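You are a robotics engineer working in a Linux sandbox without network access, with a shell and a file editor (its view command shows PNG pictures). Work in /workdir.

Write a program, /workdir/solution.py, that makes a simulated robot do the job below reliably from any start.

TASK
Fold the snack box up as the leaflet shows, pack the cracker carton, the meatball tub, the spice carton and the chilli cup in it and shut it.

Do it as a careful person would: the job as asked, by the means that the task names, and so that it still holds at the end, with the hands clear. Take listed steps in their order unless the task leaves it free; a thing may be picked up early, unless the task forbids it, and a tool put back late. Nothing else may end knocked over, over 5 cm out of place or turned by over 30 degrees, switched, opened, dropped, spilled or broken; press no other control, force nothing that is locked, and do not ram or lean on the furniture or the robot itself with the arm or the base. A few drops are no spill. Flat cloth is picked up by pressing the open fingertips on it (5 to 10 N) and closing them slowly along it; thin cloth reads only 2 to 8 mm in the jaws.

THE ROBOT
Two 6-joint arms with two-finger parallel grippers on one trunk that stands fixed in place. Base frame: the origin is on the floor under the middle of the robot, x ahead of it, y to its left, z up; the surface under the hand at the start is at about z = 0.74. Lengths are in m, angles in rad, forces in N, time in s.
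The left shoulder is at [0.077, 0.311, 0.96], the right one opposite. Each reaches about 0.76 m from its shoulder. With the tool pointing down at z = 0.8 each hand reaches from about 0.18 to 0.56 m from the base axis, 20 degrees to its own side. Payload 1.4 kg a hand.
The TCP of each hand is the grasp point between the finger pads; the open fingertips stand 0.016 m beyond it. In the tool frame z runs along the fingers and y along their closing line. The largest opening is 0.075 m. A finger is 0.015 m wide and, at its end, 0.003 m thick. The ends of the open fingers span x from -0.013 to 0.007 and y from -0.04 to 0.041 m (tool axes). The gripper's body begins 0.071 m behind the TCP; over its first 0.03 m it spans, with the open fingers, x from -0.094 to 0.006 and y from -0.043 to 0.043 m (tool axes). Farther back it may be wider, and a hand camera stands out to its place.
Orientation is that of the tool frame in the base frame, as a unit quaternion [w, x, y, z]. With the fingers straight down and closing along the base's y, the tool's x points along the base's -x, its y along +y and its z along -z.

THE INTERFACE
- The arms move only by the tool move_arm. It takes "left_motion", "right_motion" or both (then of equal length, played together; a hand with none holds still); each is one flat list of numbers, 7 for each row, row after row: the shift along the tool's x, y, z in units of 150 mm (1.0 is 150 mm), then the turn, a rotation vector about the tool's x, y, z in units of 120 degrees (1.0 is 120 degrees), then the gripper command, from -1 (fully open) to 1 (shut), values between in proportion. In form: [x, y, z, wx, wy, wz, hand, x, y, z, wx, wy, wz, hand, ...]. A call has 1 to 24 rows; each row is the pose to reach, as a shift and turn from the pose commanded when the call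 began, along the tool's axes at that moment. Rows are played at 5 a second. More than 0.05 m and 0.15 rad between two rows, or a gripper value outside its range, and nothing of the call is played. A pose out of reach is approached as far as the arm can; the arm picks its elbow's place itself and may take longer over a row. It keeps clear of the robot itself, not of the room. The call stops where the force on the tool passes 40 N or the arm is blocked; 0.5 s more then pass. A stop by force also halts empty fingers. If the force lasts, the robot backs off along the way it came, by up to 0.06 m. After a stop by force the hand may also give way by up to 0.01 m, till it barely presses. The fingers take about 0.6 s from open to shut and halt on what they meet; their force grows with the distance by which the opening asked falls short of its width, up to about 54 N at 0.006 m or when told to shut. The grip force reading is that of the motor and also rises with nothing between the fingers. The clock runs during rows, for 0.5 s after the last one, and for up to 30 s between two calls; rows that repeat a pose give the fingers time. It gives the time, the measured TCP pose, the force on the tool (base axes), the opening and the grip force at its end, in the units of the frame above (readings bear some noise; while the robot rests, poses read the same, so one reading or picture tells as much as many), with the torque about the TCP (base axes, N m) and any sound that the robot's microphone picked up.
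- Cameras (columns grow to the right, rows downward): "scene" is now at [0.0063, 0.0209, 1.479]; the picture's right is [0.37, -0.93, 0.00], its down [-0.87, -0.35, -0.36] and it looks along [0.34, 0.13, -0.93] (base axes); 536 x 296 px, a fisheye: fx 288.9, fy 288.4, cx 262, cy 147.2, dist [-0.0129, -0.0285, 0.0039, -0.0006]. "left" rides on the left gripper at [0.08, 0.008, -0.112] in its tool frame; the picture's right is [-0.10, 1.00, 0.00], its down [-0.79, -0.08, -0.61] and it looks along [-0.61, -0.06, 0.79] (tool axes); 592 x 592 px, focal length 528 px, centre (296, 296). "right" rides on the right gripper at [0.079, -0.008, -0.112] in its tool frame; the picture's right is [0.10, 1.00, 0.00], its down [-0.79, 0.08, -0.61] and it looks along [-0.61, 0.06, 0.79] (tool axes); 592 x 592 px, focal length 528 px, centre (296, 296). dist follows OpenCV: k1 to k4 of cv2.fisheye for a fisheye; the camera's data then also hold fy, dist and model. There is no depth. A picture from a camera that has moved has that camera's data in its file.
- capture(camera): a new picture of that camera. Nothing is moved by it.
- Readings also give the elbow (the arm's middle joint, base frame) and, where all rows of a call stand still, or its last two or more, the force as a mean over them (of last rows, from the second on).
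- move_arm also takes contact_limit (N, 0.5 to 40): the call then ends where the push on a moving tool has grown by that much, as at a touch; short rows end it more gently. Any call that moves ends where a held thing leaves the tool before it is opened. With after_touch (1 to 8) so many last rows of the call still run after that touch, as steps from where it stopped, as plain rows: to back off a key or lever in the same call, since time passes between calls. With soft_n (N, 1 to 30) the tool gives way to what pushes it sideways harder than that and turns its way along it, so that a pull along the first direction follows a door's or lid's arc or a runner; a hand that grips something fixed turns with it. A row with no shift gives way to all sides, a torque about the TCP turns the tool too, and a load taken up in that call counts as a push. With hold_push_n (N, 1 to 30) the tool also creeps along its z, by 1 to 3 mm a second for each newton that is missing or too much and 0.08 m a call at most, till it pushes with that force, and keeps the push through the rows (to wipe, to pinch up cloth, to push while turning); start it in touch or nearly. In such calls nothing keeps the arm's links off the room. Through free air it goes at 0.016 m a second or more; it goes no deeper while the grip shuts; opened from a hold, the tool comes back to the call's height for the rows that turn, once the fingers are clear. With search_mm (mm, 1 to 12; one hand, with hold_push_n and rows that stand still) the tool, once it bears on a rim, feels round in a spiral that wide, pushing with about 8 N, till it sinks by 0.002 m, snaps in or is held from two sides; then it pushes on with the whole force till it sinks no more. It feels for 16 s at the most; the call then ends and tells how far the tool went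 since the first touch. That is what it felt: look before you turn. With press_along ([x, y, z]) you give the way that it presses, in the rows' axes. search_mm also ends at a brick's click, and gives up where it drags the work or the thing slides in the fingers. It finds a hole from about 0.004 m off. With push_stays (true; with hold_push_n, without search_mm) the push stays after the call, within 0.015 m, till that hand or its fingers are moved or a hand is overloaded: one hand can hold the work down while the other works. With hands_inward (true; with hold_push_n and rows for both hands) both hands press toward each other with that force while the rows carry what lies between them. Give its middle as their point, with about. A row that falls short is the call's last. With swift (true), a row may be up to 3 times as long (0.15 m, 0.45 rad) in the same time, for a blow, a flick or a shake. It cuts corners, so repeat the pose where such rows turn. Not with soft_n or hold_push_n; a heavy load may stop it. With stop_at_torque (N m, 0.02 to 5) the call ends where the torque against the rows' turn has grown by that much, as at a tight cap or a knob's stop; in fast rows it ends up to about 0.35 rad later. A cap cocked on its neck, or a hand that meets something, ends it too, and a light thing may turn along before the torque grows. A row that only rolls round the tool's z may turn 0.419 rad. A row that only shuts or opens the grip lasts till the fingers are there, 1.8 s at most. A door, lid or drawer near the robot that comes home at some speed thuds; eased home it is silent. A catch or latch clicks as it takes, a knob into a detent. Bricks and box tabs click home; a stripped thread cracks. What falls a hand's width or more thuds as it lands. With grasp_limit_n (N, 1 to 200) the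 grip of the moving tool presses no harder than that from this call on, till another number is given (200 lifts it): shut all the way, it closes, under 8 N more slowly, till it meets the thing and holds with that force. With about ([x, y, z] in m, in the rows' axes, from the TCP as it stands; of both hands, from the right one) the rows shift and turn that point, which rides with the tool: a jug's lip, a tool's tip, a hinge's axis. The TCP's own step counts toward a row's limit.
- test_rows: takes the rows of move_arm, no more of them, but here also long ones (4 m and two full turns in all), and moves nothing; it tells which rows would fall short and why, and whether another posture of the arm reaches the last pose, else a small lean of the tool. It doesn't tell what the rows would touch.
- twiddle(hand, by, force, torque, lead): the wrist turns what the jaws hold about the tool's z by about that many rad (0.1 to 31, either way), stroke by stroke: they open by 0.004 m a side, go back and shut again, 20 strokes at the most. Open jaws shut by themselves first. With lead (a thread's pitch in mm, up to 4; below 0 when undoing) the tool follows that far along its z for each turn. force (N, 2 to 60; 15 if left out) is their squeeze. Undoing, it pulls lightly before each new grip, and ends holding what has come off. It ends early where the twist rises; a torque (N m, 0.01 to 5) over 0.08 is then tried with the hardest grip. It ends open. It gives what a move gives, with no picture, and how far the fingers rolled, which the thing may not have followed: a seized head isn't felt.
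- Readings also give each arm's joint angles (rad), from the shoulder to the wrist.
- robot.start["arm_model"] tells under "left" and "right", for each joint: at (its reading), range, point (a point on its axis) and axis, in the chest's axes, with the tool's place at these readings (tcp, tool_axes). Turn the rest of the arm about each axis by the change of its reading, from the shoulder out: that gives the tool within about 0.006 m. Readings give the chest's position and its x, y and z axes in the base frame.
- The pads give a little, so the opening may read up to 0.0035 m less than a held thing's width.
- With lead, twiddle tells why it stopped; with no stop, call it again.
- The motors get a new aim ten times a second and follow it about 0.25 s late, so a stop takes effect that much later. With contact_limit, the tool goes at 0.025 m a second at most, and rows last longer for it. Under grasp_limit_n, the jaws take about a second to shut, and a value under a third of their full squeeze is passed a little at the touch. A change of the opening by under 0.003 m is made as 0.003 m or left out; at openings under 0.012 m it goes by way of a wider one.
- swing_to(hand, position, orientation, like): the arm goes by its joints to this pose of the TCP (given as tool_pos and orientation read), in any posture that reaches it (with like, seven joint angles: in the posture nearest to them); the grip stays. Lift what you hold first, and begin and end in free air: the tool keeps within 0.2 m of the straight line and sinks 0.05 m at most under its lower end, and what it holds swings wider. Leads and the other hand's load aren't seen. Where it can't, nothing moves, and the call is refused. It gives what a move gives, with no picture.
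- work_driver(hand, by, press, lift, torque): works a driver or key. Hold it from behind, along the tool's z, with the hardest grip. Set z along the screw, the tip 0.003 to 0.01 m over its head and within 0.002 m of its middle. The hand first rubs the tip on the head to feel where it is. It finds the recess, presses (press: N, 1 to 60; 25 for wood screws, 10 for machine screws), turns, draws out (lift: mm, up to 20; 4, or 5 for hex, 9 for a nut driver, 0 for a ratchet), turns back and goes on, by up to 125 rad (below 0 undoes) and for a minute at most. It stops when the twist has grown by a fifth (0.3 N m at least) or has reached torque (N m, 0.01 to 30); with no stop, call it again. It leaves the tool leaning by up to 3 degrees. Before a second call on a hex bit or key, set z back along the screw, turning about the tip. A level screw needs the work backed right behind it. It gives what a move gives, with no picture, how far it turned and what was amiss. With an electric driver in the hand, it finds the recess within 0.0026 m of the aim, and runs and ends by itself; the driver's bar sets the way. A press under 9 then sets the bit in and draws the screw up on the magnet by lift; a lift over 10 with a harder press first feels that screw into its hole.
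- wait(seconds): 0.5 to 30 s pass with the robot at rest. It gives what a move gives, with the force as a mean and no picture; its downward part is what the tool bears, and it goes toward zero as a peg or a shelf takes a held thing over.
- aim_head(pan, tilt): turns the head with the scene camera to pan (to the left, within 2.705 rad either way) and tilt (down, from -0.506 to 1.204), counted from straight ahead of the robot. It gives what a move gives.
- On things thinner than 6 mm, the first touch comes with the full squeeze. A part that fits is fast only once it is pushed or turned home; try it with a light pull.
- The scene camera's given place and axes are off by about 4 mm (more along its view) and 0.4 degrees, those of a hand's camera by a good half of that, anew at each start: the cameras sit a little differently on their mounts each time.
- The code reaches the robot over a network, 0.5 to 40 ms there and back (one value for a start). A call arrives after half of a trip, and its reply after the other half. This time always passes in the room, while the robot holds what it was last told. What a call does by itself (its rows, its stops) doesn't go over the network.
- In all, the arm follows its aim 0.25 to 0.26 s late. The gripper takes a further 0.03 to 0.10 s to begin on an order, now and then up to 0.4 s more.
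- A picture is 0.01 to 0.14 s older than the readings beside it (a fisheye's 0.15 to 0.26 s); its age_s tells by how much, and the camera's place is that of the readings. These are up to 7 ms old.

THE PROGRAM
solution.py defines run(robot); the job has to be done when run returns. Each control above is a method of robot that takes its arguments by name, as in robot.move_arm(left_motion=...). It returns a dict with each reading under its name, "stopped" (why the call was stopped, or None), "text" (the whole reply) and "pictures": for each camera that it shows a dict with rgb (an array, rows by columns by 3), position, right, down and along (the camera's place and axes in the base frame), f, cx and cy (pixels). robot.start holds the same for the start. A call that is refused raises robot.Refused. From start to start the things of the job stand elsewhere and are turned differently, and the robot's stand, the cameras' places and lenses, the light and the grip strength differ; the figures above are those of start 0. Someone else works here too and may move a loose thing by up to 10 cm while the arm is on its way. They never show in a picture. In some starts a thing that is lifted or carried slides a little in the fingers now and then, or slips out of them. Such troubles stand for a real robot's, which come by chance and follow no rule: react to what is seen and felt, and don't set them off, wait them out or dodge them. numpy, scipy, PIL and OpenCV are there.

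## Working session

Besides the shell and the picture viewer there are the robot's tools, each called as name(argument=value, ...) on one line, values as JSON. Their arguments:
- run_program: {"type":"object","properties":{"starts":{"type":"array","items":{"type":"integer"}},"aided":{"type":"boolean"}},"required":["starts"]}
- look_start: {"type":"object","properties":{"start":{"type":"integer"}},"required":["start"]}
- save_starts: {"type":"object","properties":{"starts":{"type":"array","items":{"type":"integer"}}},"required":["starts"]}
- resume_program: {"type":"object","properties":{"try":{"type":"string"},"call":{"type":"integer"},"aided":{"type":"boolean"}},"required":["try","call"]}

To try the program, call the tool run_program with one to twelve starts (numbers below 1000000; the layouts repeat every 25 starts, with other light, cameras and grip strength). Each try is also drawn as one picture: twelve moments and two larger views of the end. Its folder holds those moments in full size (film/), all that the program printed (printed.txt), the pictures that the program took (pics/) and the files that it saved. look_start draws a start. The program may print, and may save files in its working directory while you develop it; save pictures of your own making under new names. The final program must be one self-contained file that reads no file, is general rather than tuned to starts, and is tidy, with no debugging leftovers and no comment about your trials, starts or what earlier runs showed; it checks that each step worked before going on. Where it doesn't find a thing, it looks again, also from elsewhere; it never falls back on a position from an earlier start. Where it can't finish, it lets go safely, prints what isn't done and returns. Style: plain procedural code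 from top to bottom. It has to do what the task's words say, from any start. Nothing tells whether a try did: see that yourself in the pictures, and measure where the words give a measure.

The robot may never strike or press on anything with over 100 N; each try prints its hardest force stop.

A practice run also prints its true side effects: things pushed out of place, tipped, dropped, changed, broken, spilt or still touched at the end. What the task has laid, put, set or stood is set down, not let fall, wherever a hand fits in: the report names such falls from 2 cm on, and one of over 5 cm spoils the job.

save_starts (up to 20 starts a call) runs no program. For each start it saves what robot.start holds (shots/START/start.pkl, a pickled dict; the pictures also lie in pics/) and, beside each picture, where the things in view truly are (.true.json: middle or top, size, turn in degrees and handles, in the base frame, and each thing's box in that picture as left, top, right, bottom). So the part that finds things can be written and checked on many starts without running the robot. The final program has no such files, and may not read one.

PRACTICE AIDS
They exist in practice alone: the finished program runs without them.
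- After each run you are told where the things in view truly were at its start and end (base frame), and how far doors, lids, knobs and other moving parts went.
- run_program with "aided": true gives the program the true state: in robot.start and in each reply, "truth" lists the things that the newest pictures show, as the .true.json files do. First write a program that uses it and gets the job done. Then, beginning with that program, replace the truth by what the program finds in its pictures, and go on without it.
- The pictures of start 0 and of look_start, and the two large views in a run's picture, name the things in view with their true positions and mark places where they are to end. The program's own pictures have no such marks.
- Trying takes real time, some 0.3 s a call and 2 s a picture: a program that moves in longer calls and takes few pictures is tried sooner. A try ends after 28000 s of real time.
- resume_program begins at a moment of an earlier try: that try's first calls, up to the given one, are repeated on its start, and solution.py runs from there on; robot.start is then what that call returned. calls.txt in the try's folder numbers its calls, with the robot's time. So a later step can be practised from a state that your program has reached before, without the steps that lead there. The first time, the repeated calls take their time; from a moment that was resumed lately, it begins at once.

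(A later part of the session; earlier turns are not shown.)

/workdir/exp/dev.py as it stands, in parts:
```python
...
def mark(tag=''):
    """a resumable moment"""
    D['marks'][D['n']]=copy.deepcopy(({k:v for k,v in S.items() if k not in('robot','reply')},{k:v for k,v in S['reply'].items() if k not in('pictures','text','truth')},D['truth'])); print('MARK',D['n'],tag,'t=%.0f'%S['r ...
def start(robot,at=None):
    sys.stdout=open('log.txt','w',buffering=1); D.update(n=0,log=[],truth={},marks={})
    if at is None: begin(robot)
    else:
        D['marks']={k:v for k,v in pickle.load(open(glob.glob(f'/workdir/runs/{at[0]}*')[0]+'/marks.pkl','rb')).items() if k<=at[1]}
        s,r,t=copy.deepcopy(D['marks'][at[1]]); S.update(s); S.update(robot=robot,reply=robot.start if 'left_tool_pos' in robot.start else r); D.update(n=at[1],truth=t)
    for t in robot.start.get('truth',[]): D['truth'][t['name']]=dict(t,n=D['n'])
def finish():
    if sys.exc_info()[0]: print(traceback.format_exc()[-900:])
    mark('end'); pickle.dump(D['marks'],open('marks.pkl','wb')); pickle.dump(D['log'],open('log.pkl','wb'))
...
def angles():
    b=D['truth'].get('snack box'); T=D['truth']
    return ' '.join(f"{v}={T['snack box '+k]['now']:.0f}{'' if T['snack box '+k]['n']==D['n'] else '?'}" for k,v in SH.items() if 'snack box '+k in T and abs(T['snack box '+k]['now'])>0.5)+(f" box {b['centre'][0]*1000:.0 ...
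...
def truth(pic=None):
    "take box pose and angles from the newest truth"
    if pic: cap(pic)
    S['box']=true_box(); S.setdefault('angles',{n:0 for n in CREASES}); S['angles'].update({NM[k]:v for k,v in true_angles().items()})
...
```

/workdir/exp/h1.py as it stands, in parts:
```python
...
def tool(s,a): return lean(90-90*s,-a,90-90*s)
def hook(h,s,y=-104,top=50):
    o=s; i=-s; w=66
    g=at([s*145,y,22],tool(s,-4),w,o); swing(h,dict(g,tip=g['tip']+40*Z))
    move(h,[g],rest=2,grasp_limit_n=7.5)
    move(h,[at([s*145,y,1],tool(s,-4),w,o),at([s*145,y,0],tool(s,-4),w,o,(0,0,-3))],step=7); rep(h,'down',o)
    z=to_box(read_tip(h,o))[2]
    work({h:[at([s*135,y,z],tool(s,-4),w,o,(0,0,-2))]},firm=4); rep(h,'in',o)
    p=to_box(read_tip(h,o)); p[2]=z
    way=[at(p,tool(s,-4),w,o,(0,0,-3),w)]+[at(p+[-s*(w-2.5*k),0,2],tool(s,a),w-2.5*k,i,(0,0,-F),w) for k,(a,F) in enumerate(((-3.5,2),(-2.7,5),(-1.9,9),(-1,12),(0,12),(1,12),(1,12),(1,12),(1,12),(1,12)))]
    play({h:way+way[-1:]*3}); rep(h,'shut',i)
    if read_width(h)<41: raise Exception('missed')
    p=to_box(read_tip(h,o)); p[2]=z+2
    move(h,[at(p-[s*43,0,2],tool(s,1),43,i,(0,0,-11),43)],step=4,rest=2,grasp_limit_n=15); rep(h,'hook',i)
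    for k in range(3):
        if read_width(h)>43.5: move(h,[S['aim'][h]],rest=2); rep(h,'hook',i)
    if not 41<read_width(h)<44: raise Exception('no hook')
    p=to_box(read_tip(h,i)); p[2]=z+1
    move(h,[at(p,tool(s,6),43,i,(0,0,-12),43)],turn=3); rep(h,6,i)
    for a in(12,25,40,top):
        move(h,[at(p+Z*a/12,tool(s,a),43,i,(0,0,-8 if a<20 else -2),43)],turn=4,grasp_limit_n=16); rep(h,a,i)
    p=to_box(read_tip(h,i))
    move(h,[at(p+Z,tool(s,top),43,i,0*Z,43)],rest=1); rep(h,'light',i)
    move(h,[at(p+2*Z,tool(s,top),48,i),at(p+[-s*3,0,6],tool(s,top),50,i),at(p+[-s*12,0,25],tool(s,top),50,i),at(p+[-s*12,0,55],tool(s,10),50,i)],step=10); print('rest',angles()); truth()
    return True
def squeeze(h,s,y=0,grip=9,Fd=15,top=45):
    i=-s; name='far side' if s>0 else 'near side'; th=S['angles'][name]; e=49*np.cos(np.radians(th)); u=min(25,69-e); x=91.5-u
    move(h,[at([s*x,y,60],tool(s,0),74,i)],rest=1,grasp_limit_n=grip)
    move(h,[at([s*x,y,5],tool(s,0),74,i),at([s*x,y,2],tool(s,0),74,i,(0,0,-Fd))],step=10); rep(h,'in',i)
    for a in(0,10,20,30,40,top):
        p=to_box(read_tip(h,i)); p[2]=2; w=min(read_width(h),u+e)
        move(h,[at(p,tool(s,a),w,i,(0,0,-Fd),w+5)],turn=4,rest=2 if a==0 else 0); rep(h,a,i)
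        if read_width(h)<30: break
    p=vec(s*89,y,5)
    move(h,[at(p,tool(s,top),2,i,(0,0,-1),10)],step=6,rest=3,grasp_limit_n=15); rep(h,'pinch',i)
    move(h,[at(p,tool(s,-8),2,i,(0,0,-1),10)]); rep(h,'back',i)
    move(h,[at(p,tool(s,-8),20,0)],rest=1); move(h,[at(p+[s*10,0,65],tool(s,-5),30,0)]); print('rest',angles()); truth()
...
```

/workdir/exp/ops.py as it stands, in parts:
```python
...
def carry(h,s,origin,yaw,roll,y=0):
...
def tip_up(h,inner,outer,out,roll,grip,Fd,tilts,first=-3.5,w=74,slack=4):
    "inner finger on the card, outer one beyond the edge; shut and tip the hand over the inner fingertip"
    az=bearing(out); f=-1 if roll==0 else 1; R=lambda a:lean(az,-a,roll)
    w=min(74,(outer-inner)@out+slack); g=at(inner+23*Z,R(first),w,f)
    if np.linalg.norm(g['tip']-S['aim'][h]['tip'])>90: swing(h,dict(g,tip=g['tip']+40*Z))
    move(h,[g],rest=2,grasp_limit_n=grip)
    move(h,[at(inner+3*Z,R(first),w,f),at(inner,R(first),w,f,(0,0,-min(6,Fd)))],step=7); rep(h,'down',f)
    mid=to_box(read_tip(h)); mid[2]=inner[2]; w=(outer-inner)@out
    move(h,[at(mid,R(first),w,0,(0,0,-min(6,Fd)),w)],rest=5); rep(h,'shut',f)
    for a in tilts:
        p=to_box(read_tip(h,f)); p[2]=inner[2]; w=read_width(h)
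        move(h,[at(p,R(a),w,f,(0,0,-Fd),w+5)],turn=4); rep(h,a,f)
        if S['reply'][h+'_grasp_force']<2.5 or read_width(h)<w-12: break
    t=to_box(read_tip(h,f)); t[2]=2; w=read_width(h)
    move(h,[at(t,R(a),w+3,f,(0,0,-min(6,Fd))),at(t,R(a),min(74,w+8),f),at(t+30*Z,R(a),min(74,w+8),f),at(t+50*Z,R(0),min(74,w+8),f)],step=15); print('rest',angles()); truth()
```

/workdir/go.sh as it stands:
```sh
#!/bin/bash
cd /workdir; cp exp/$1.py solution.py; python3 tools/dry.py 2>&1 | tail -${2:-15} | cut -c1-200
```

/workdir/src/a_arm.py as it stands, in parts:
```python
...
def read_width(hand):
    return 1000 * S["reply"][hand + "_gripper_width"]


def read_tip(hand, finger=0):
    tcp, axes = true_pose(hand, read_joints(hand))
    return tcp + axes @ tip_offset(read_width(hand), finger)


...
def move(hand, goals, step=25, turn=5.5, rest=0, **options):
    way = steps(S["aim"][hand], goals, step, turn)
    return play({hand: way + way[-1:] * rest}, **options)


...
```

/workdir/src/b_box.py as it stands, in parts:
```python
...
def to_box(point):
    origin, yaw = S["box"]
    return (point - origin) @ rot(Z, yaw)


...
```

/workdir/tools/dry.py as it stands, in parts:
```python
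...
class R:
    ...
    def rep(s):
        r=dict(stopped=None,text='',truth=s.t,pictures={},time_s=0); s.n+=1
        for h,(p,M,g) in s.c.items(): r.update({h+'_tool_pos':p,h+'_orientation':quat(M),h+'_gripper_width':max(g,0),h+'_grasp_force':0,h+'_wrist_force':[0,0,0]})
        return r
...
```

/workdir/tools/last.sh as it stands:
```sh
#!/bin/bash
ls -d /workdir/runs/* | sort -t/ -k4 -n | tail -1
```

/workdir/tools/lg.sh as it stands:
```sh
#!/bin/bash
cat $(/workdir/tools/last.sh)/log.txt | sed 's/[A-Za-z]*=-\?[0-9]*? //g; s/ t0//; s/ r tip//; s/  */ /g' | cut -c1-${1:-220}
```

```bash
cd /workdir && tools/lg.sh 200
```

```text
34 down [ 143.3 -103.3 -1.4] F [ 0.1 -0.1 -2.7] w 65.8 0.0 | box 386 -235 1 y0
38 in [ 134.7 -103.4 -1.1] F [-1.7 -0.2 -2.4] w 66.1 0.8 | box 384 -235 1 y0
39 shut [ 78.5 -103.7 -0.5] F [ 0.4 0.2 -12.4] w 54.8 5.4 | Sf=2 Ebf=1 box 382 -234 1 y0
40 hook [ 86.9 -104.5 -2.7] F [-0.2 -0.1 -9.7] w 43.2 9.8 | box 379 -234 1 y-1
41 6 [ 86.3 -106.8 -2.1] F [ -0.4 0. -10.9] w 42.6 13.7 | Sf=5 box 379 -234 1 y-1
42 12 [ 86.2 -106.3 -1. ] F [-0.3 0.1 -7.1] w 42.6 13.6 | Sf=11 box 378 -234 1 y-1
43 25 [ 86.1 -105.2 1.4] F [ 0.7 0.2 -2.7] w 42.6 13.9 | Sf=24 Ebf=-1 box 377 -234 1 y0
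44 40 [ 85. -104.5 2.7] F [ 1.3 0.3 -3.7] w 42.4 13.7 | Sf=39 Ebf=-2 BW=-1 L=1 box 377 -233 1 y-1
45 50 [ 85.6 -104.7 4. ] F [ 1.1 0.1 -2.3] w 42.4 13.7 | Sf=48 Ebf=-2 BW=-2 L=1 box 377 -233 1 y-1
46 light [ 85.3 -104.6 5.7] F [ 1.2 0.2 -1.3] w 42.6 13.5 | Sf=49 Ebf=-2 BW=-2 L=2 box 376 -233 1 y-1
rest Sf=22 Ebf=1 Wf=1 box 366 -235 1 y0
MARK 47 hooked t=64
49 in [65.7 -1.5 -0.7] F [ -0. 0. -13.5] w 73.5 0.0 | Sf=22 Ebf=1 Wf=1 box 366 -235 0 y0
50 0 [67.8 -3. 0.1] F [ -0.3 0. -14. ] w 68.5 6.0 | Sf=24 Ebf=1 Wf=1 box 366 -235 0 y0
51 10 [72.3 -4.8 0.8] F [ -0.1 0.1 -13.2] w 54.6 2.1 | Sf=36 Ebf=1 Wf=1 box 359 -236 0 y-1
52 20 [75.1 -6.3 0.6] F [ -1. -0.2 -12.3] w 43.7 3.5 | Sf=42 Ebf=1 Wf=1 box 352 -238 0 y-1
53 30 [73.7 -6.3 0.9] F [ -0.2 0. -14.3] w 41.8 12.9 | Sf=52 Ebf=1 Wf=1 box 352 -238 0 y-1
54 40 [71.8 -5.6 -0.4] F [ -1.8 -0.7 -11.3] w 41.8 12.8 | Sf=62 Ebf=1 Wf=1 box 352 -238 0 y-1
55 45 [72.2 -5.1 0.6] F [ -2.6 -0.9 -10.3] w 40.9 8.2 | Sf=68 Ebf=1 Wf=1 box 352 -238 0 y-1
56 pinch [93.6 0.2 6.6] F [-3.2 -0.3 1.3] w 0.0 12.9 | Sf=37 Ebf=1 Wf=1 box 365 -228 1 y-2
57 back [87.7 -1. 3.9] F [ 0.1 0. -0.2] w 0.0 13.3 | Sf=37 Ebf=1 Wf=1 box 365 -227 1 y-2
rest Sf=36 Ebf=1 Wf=1 box 374 -227 1 y-1
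MARK 59 up t=84
62 down [-146.8 -102.6 0. ] F [ 0.1 -0.3 -1.6] w 65.5 0.0 | Efn=1 Ebf=1 Wf=1 box 374 -227 1 y-1
66 in [-137.1 -103.2 0.7] F [ 1.9 -0. -3.8] w 65.7 0.6 | Efn=1 Ebf=1 Wf=1 box 377 -227 1 y-1
67 shut [ -83.2 -106. 2. ] F [ -0.5 0.1 -10.3] w 52.6 5.8 | Sn=2 Efn=1 Ebn=2 Ebf=1 Wf=1 box 378 -227 1 y-1
68 hook [ -85.4 -105.6 1.6] F [ 0.4 0.1 -13.4] w 49.9 9.0 | Sn=3 Efn=1 Ebn=1 Ebf=1 Wf=1 box 378 -227 1 y-1
69 hook [ -85.5 -105.1 1.4] F [ 0.3 -0. -12.8] w 49.8 9.1 | Sn=3 Efn=1 Ebn=1 Ebf=1 Wf=1 box 378 -227 1 y-1
70 hook [ -85.5 -105.6 1.7] F [ 0. -0.1 -12.2] w 49.9 9.0 | Sn=2 Efn=1 Ebn=1 Ebf=1 Wf=1 box 378 -227 1 y-1
71 hook [ -85.6 -105.3 1.3] F [ 0.1 -0.2 -12.1] w 49.8 9.2 | Sn=2 Efn=1 Ebn=1 Ebf=1 Wf=1 box 378 -227 1 y-1
Traceback (most recent call last):
 File "solution.py", line 46, in run
 if hook(h,-1): mark('hooked'); squeeze(h,-1); mark('up')
 ~~~~^^^^^^
 File "solution.py", line 19, in hook
 if not 41<read_width(h)<44: raise Exception('no hook')
 ^^^^^^^^^^^^^^^^^^^^^^^^^^
Exception: no hook

MARK 71 end t=100
```

```bash
cd /workdir && python3 - <<'EOF'
s=open('exp/h1.py').read()
a=s.index('def squeeze'); b=s.index('def run')
s=s[:a]+'''def squeeze(h,s,y=0,Fd=16,top=46):
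    i=-s; name='far side' if s>0 else 'near side'; th=np.radians(S['angles'][name]); L=49; e=L*np.cos(th); u=min(25,70-e); x=91.5-u
    move(h,[at([s*x,y,60],tool(s,0),75,i)],rest=1,grasp_limit_n=30)
    move(h,[at([s*x,y,5],tool(s,0),75,i),at([s*x,y,2],tool(s,0),75,i,(0,0,-Fd))],step=10); rep(h,'in',i)
    p=to_box(read_tip(h,i)); p[2]=2; w=75
    while S['reply'][h+'_grasp_force']<3 and w>60:
        w-=3.1; move(h,[at(p,tool(s,0),w,i,(0,0,-Fd))],rest=1); rep(h,'touch',i)
    u=read_width(h)-e+0.5
    def width(a):
        a=np.radians(a); return u*np.cos(a)+L*np.sqrt(1-min(1,np.sin(th)+u/L*np.sin(a))**2)-1.5
    for a in(14,24,32,39,top):
        move(h,[at(p,tool(s,a),width(a),i,(0,0,-Fd))],turn=4); rep(h,a,i)
    p=to_box(read_tip(h,i)); p[2]=3
    for w in(35,20,2):
        move(h,[at(p,tool(s,top),w,i,(0,0,-7),4)],step=5,rest=1); rep(h,'shut',i); p=to_box(read_tip(h,i)); p[2]=3
    move(h,[at(p,tool(s,-8),2,i,(0,0,-1),10)]); rep(h,'back',i)
    move(h,[at(p,tool(s,-8),20,0)],rest=1); move(h,[at(p+[s*10,0,65],tool(s,-5),30,0)]); print('rest',angles()); truth()
def run(robot):
    start(robot,('053',47)); h='right'
    try:
        squeeze(h,1); mark('up')
        if S['angles']['far side']>60: carry(h,1,vec(420,-235,740),0,0)
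        if hook(h,-1): mark('hooked'); squeeze(h,-1); mark('up')
    except Exception as e: print('FAIL',e)
    finally: finish()
'''
s=s.replace("(0,0,-11),43)],step=4,rest=2,grasp_limit_n=15)","(0,0,-9),43)],step=4,rest=2,grasp_limit_n=22)").replace(",turn=4,grasp_limit_n=16)",",turn=4)")
open('exp/h1.py','w').write(s)
EOF
./go.sh h1 3
```

```text
call 67 ['run:50', 'hook:7'] row 1 right body -1 .. row 3 right body -1
call 68 ['run:50', 'hook:8'] row 0 right body -1 .. row 3 right body -3
call 73 ['run:50', 'hook:13'] row 0 right body 1 .. row 13 right body -14
```

resume_program(try="runs/053_start4", call=47, aided=true)

```text
start 4: the program ran to its end; ended at 130 s after 49 calls; force stops 0; side effects: none; picture: runs/054_start4/film.png
truly, at the start (base frame, m): snack box middle [0.392, -0.187, 0.741], turned -180.0 degrees; cracker carton middle [0.344, 0.103, 0.761], turned 144.0 degrees; snack box inside top [0.392, -0.189, 0.743], turned -180.0 degrees; meatball tub middle [0.513, 0.233, 0.762], turned 144.0 degrees; spice carton middle [0.437, 0.128, 0.76], turned 144.0 degrees; chilli cup middle [0.414, 0.225, 0.761], turned 144.0 degrees; snack box right front ear middle [0.275, -0.08, 0.741], turned to -0.0 degrees (shut 90.0, open 0.0); snack box right side middle [0.275, -0.187, 0.741], turned to 0.0 degrees (shut 90.0, open 0.0); goods board middle [0.426, 0.173, 0.746], turned 144.0 degrees; snack box front wall middle [0.391, -0.081, 0.741], turned to -0.0 degrees (shut 90.0, open 0.0); snack box wall top middle [0.391, -0.053, 0.741], turned to -0.0 degrees (shut 90.0, open 0.0); snack box inner wall middle [0.391, -0.025, 0.741], turned to -0.0 degrees (shut 90.0, open 0.0); snack box right back ear middle [0.276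, -0.293, 0.741], turned to 0.0 degrees (shut 90.0, open 0.0); snack box back wall middle [0.392, -0.293, 0.741], turned to -0.0 degrees (shut 90.0, open 0.0); snack box left front ear middle [0.507, -0.079, 0.741], turned to -0.0 degrees (shut 90.0, open 0.0); snack box left side middle [0.508, -0.186, 0.741], turned to 0.0 degrees (shut 90.0, open 0.0)
truly, at the end (base frame, m): snack box middle [0.476, -0.138, 0.745], turned 177.0 degrees; cracker carton middle [0.344, 0.103, 0.761], turned 144.0 degrees; snack box inside top [0.475, -0.14, 0.747], turned 177.0 degrees; meatball tub middle [0.513, 0.233, 0.762], turned 144.0 degrees; spice carton middle [0.437, 0.128, 0.76], turned 144.0 degrees; chilli cup middle [0.414, 0.225, 0.761], turned 144.0 degrees; snack box right back ear middle [0.356, -0.238, 0.747], turned to 1.5 degrees (shut 90.0, open 0.0); snack box back wall middle [0.47, -0.244, 0.742], turned to 2.6 degrees (shut 90.0, open 0.0); snack box right side middle [0.36, -0.133, 0.751], turned to 14.2 degrees (shut 90.0, open 0.0); snack box right lid wing middle [0.36, -0.343, 0.742], turned to 0.2 degrees (shut 90.0, open 0.0); snack box lid middle [0.466, -0.345, 0.742], turned to 0.0 degrees (shut 90.0, open 0.0); snack box right front ear middle [0.366, -0.026, 0.757], turned to 1.0 degrees (shut 90.0, open 0.0); snack box left back ear middle [0.584, -0.249, 0.75], turned to 1.1 degrees (shut 90.0, open 0.0); snack box lid flap middle [0.461, -0.441, 0.742], turned to 0.2 degrees (shut 90.0, open 0.0); snack box front wall middle [0.481, -0.032, 0.751], turned to 2.1 degrees (shut 90.0, open 0.0); snack box left side middle [0.59, -0.144, 0.754], turned to 21.5 degrees (shut 90.0, open 0.0)
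truly, parts that move: snack box right front ear turns from 90 (shut) to 0 (open) degrees: -0 at the start, -0 to 1.1 on the way, 1 at the end; snack box right side turns from 90 (shut) to 0 (open) degrees: 0 at the start, 0 to 44.3 on the way, 14.2 at the end; snack box front wall turns from 90 (shut) to 0 (open) degrees: -0 at the start, -0 to 8.5 on the way, 2.1 at the end; snack box wall top turns from 90 (shut) to 0 (open) degrees: -0 at the start, -0 to 0.1 on the way, 0.1 at the end; snack box inner wall turns from 90 (shut) to 0 (open) degrees: -0 at the start, -0 to -0 on the way, -0 at the end; snack box right back ear turns from 90 (shut) to 0 (open) degrees: 0 at the start, -4.7 to 3.1 on the way, 1.5 at the end; snack box back wall turns from 90 (shut) to 0 (open) degrees: -0 at the start, -2.4 to 2.8 on the way, 2.6 at the end; snack box left front ear turns from 90 (shut) to 0 (open) degrees: -0 at the start, -0.2 to -0 on the way, -0.2 at the end
```

```bash
cd /workdir && tools/lg.sh 200
```

```text
49 in [64.7 -0.6 -0.9] F [ -0.1 -0.2 -14.4] w 74.5 0.0 | Sf=22 Ebf=1 Wf=1 box 366 -235 0 y0
50 touch [65. -1.5 -0.2] F [ -0.4 -0.2 -14.5] w 74.4 0.0 | Sf=22 Ebf=1 Wf=1 box 366 -235 0 y0
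51 touch [65.8 -0.1 0.2] F [ -0.4 -0.3 -14.3] w 69.9 7.5 | Sf=22 Ebf=1 Wf=1 box 365 -235 0 y0
52 14 [64.3 -1.2 0.3] F [ -0.3 -0.2 -15.4] w 66.8 0.1 | Sf=40 Ebf=1 Wf=1 box 365 -235 0 y0
53 24 [64.6 -1.5 0.3] F [ -1. -0.2 -14. ] w 60.7 0.4 | Sf=41 Ebf=1 Wf=1 box 360 -236 0 y0
54 32 [61.1 -1.8 -1. ] F [ -0.9 0. -14.4] w 55.9 0.0 | Sf=22 Ebf=1 Wf=1 box 354 -237 0 y0
55 39 [61.1 -1.5 -1.4] F [ -0.6 -0.1 -13.8] w 51.9 0.0 | Sf=22 Ebf=1 Wf=1 box 354 -237 0 y0
56 46 [61.8 -1.5 -1.1] F [ -0.8 -0.3 -11.8] w 48.0 0.0 | Sf=22 Ebf=1 Wf=1 box 354 -237 0 y0
57 shut [62.9 -2.8 3.3] F [ 0.7 0.5 -8.3] w 30.4 0.1 | Sf=22 Ebf=1 Wf=1 box 351 -237 0 y0
58 shut [63.3 -4.1 3.3] F [ 0.6 0.3 -7.7] w 15.9 0.1 | Sf=22 Ebf=1 Wf=1 box 351 -237 0 y0
59 shut [62.5 -4.6 2.3] F [ 0.3 -0.2 -7. ] w 0.0 22.8 | Sf=22 Efn=1 Ebf=1 box 350 -238 0 y0
60 back [61.8 -4.1 2.7] F [-0. -0.4 -0.4] w 0.0 22.6 | Sf=22 Ebf=1 Wf=1 box 350 -238 0 y0
rest Sf=22 Ebf=1 Wf=1 box 353 -237 1 y0
MARK 62 up t=86
65 down [-147.6 -103.7 0.1] F [ 0.2 0.1 -3.1] w 66.5 0.1 | Efn=1 Ebf=1 Wf=1 box 353 -237 1 y0
69 in [-140.2 -101.3 0.3] F [ 2.5 -0.6 -2.1] w 66.8 0.9 | Efn=1 Ebf=1 Wf=1 box 357 -236 1 y0
 >> 70 right hand out of reach, approached as far as the arm can: row 4 (row 4: the arm would meet the robot's body; short by 0.006 m and 0.035 rad)
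70 shut [ -82.3 -102.9 2.5] F [-2.8 -1.4 -5.8] w 52.9 11.1 | Efn=1 Ebn=1 Ebf=1 Wf=1 box 356 -236 1 y0
71 hook [ -89. -101.5 -0.4] F [-0.8 -0.7 -7.2] w 43.0 14.1 | Efn=1 Ebf=1 Wf=1 box 359 -237 1 y0
72 6 [ -88.9 -101.3 -0.4] F [ -0.4 -0.4 -10. ] w 42.4 20.1 | Sn=5 Efn=1 Ebf=1 Wf=1 box 360 -237 0 y0
73 12 [ -88.4 -100.6 0.3] F [-0.6 -1. -4.1] w 42.4 18.8 | Sn=11 Efn=1 Ebf=1 Wf=1 box 360 -237 1 y-1
74 25 [ -70.8 -100. 3. ] F [-2.2 -1.1 -2.4] w 42.4 19.2 | Sn=19 Efn=1 Ebn=-1 Ebf=1 Wf=1 box 380 -236 2 y-1 t1
75 40 [-67.1 -99.8 2.7] F [-3.4 -1. -4. ] w 42.4 19.3 | Sn=34 Efn=1 Ebn=-2 Ebf=1 BW=-1 L=1 Wf=1 box 382 -235 1 y0
76 50 [-67. -99.4 3.1] F [-4.4 -0.8 -4.6] w 42.4 19.4 | Sn=43 Efn=1 Ebn=-2 Ebf=1 BW=-2 L=2 Wf=1 box 382 -235 1 y0
77 light [-51.9 -96.6 8.1] F [-4.3 -0.1 -4.3] w 42.4 19.7 | Sn=44 Efn=1 Ebn=-3 Ebf=1 BW=-2 L=2 Wf=1 box 395 -230 4 y1 t1
rest Sn=19 Efn=1 Ebn=-3 Ebf=1 FW=1 BW=-2 Wf=1 box 400 -233 31 y0 t16
MARK 78 hooked t=106
80 in [-71.9 -2.2 -0.7] F [ -1.2 -0.8 -11.8] w 75.0 0.1 | Sn=17 Efn=1 Ebn=2 Ebf=1 FW=1 BW=3 Wf=1 box 427 -134 5 y-1 t3
81 touch [-72.5 -3.6 0.4] F [ -0.7 -0.4 -13.7] w 72.1 1.2 | Sn=16 Efn=1 Ebn=2 Ebf=1 FW=1 BW=3 Wf=1 box 425 -134 5 y-1 t3
82 touch [-73.7 -3.3 0.2] F [ -0.8 -0.6 -13.2] w 69.3 0.5 | Sn=16 Efn=1 Ebn=2 Ebf=1 FW=1 BW=3 Wf=1 box 424 -135 5 y-1 t3
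83 touch [-75.5 -3.4 -0.3] F [ -0.8 -0.6 -13. ] w 65.4 0.4 | Sn=16 Efn=1 Ebn=2 Ebf=1 FW=2 BW=3 Wf=1 box 423 -135 5 y-1 t3
84 touch [-76.5 -3.7 -0.5] F [ -0.6 -0.5 -13.2] w 62.4 0.4 | Sn=16 Efn=1 Ebn=2 Ebf=1 FW=2 BW=3 Wf=1 box 422 -135 5 y-1 t3
85 touch [-76.9 -4.2 -0.6] F [ -0.4 -0.3 -14.1] w 59.4 0.2 | Sn=16 Efn=1 Ebn=2 Ebf=1 FW=2 BW=3 Wf=1 box 421 -135 5 y-1 t3
86 14 [-76.3 -4.7 0.3] F [ -0.1 -0.4 -14. ] w 56.1 0.0 | Sn=16 Efn=1 Ebn=2 Ebf=1 FW=2 BW=3 Wf=1 box 420 -135 4 y-1 t3
87 24 [-74.9 -4.8 0. ] F [ 0.3 -0.4 -13. ] w 55.8 0.0 | Sn=18 Efn=1 Ebn=3 Ebf=1 FW=3 BW=2 Wf=1 box 420 -135 4 y-1 t2
88 32 [-74. -4.6 0.5] F [ 0.4 -0.3 -13.8] w 52.0 0.0 | Sn=22 Efn=1 Ebn=2 Ebf=1 FW=6 BW=1 L=1 Wf=1 box 420 -135 3 y-1 t1
89 39 [-63.8 -4.4 0.6] F [ -0.4 0.3 -15.5] w 51.9 0.0 | Sn=24 Efn=1 Ebn=1 Ebf=1 FW=8 BW=-1 L=1 Wf=1 box 430 -134 3 y0 t1
90 46 [-63.3 -4. 1. ] F [ -0.7 0.4 -15.6] w 47.9 0.1 | Sn=25 Efn=1 Ebn=2 Ebf=1 FW=8 BW=-2 L=2 Wf=1 box 430 -134 3 y-1 t1
91 shut [-49. -4.2 4. ] F [-2.5 0.6 -8.4] w 30.9 0.1 | Sn=20 Efn=1 Ebn=2 Ebf=1 FW=5 BW=-2 L=3 Wf=1 box 447 -135 5 y-1 t1
92 shut [-37.1 -4.4 4. ] F [-2.4 0.6 -8.5] w 15.8 0.1 | Sn=18 Efn=1 Ebn=3 Ebf=1 FW=4 BW=-2 L=3 Wf=1 box 460 -137 5 y-2 t1
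93 shut [-20.5 -4.5 2.7] F [-3.4 1. -9.5] w 0.0 1.6 | Sn=14 Sf=22 Efn=1 Ebn=2 Ebf=1 BW=3 Wf=1 box 475 -138 4 y-3 t3
94 back [-11.2 -3.8 11.2] F [ 0.4 0.6 -5.7] w 0.0 1.5 | Sn=14 Sf=22 Efn=1 Ebn=2 Ebf=1 BW=3 Wf=1 box 476 -138 4 y-3 t3
rest Sn=14 Sf=22 Efn=1 Ebn=2 Ebf=1 FW=2 BW=3 box 476 -138 4 y-3 t3
MARK 96 up t=130
MARK 96 end t=130
```

```bash
cd /workdir; ls; wc -l src/* exp/*
```

```text
exp
go.sh
pics
runs
shots
solution.py
src
start0
tmp
tools
    305 src/a_arm.py
     85 src/b_box.py
     29 src/d_fold.py
      0 exp/__pycache__
     46 exp/dev.py
     28 exp/e1.py
     27 exp/e10.py
     22 exp/e11.py
     28 exp/e12.py
     15 exp/e2.py
     15 exp/e3.py
     24 exp/e4.py
     25 exp/e5.py
     16 exp/e6.py
     42 exp/e7.py
     26 exp/e8.py
     29 exp/e9.py
     19 exp/f1.py
     38 exp/f2.py
     31 exp/f3.py
     16 exp/g1.py
     16 exp/g2.py
     11 exp/g3.py
     14 exp/g4.py
     15 exp/g5.py
     19 exp/g6.py
     31 exp/g7.py
     14 exp/g8.py
     52 exp/h1.py
     45 exp/h2.py
    148 exp/lib.py
     95 exp/ops.py
   1326 total
```

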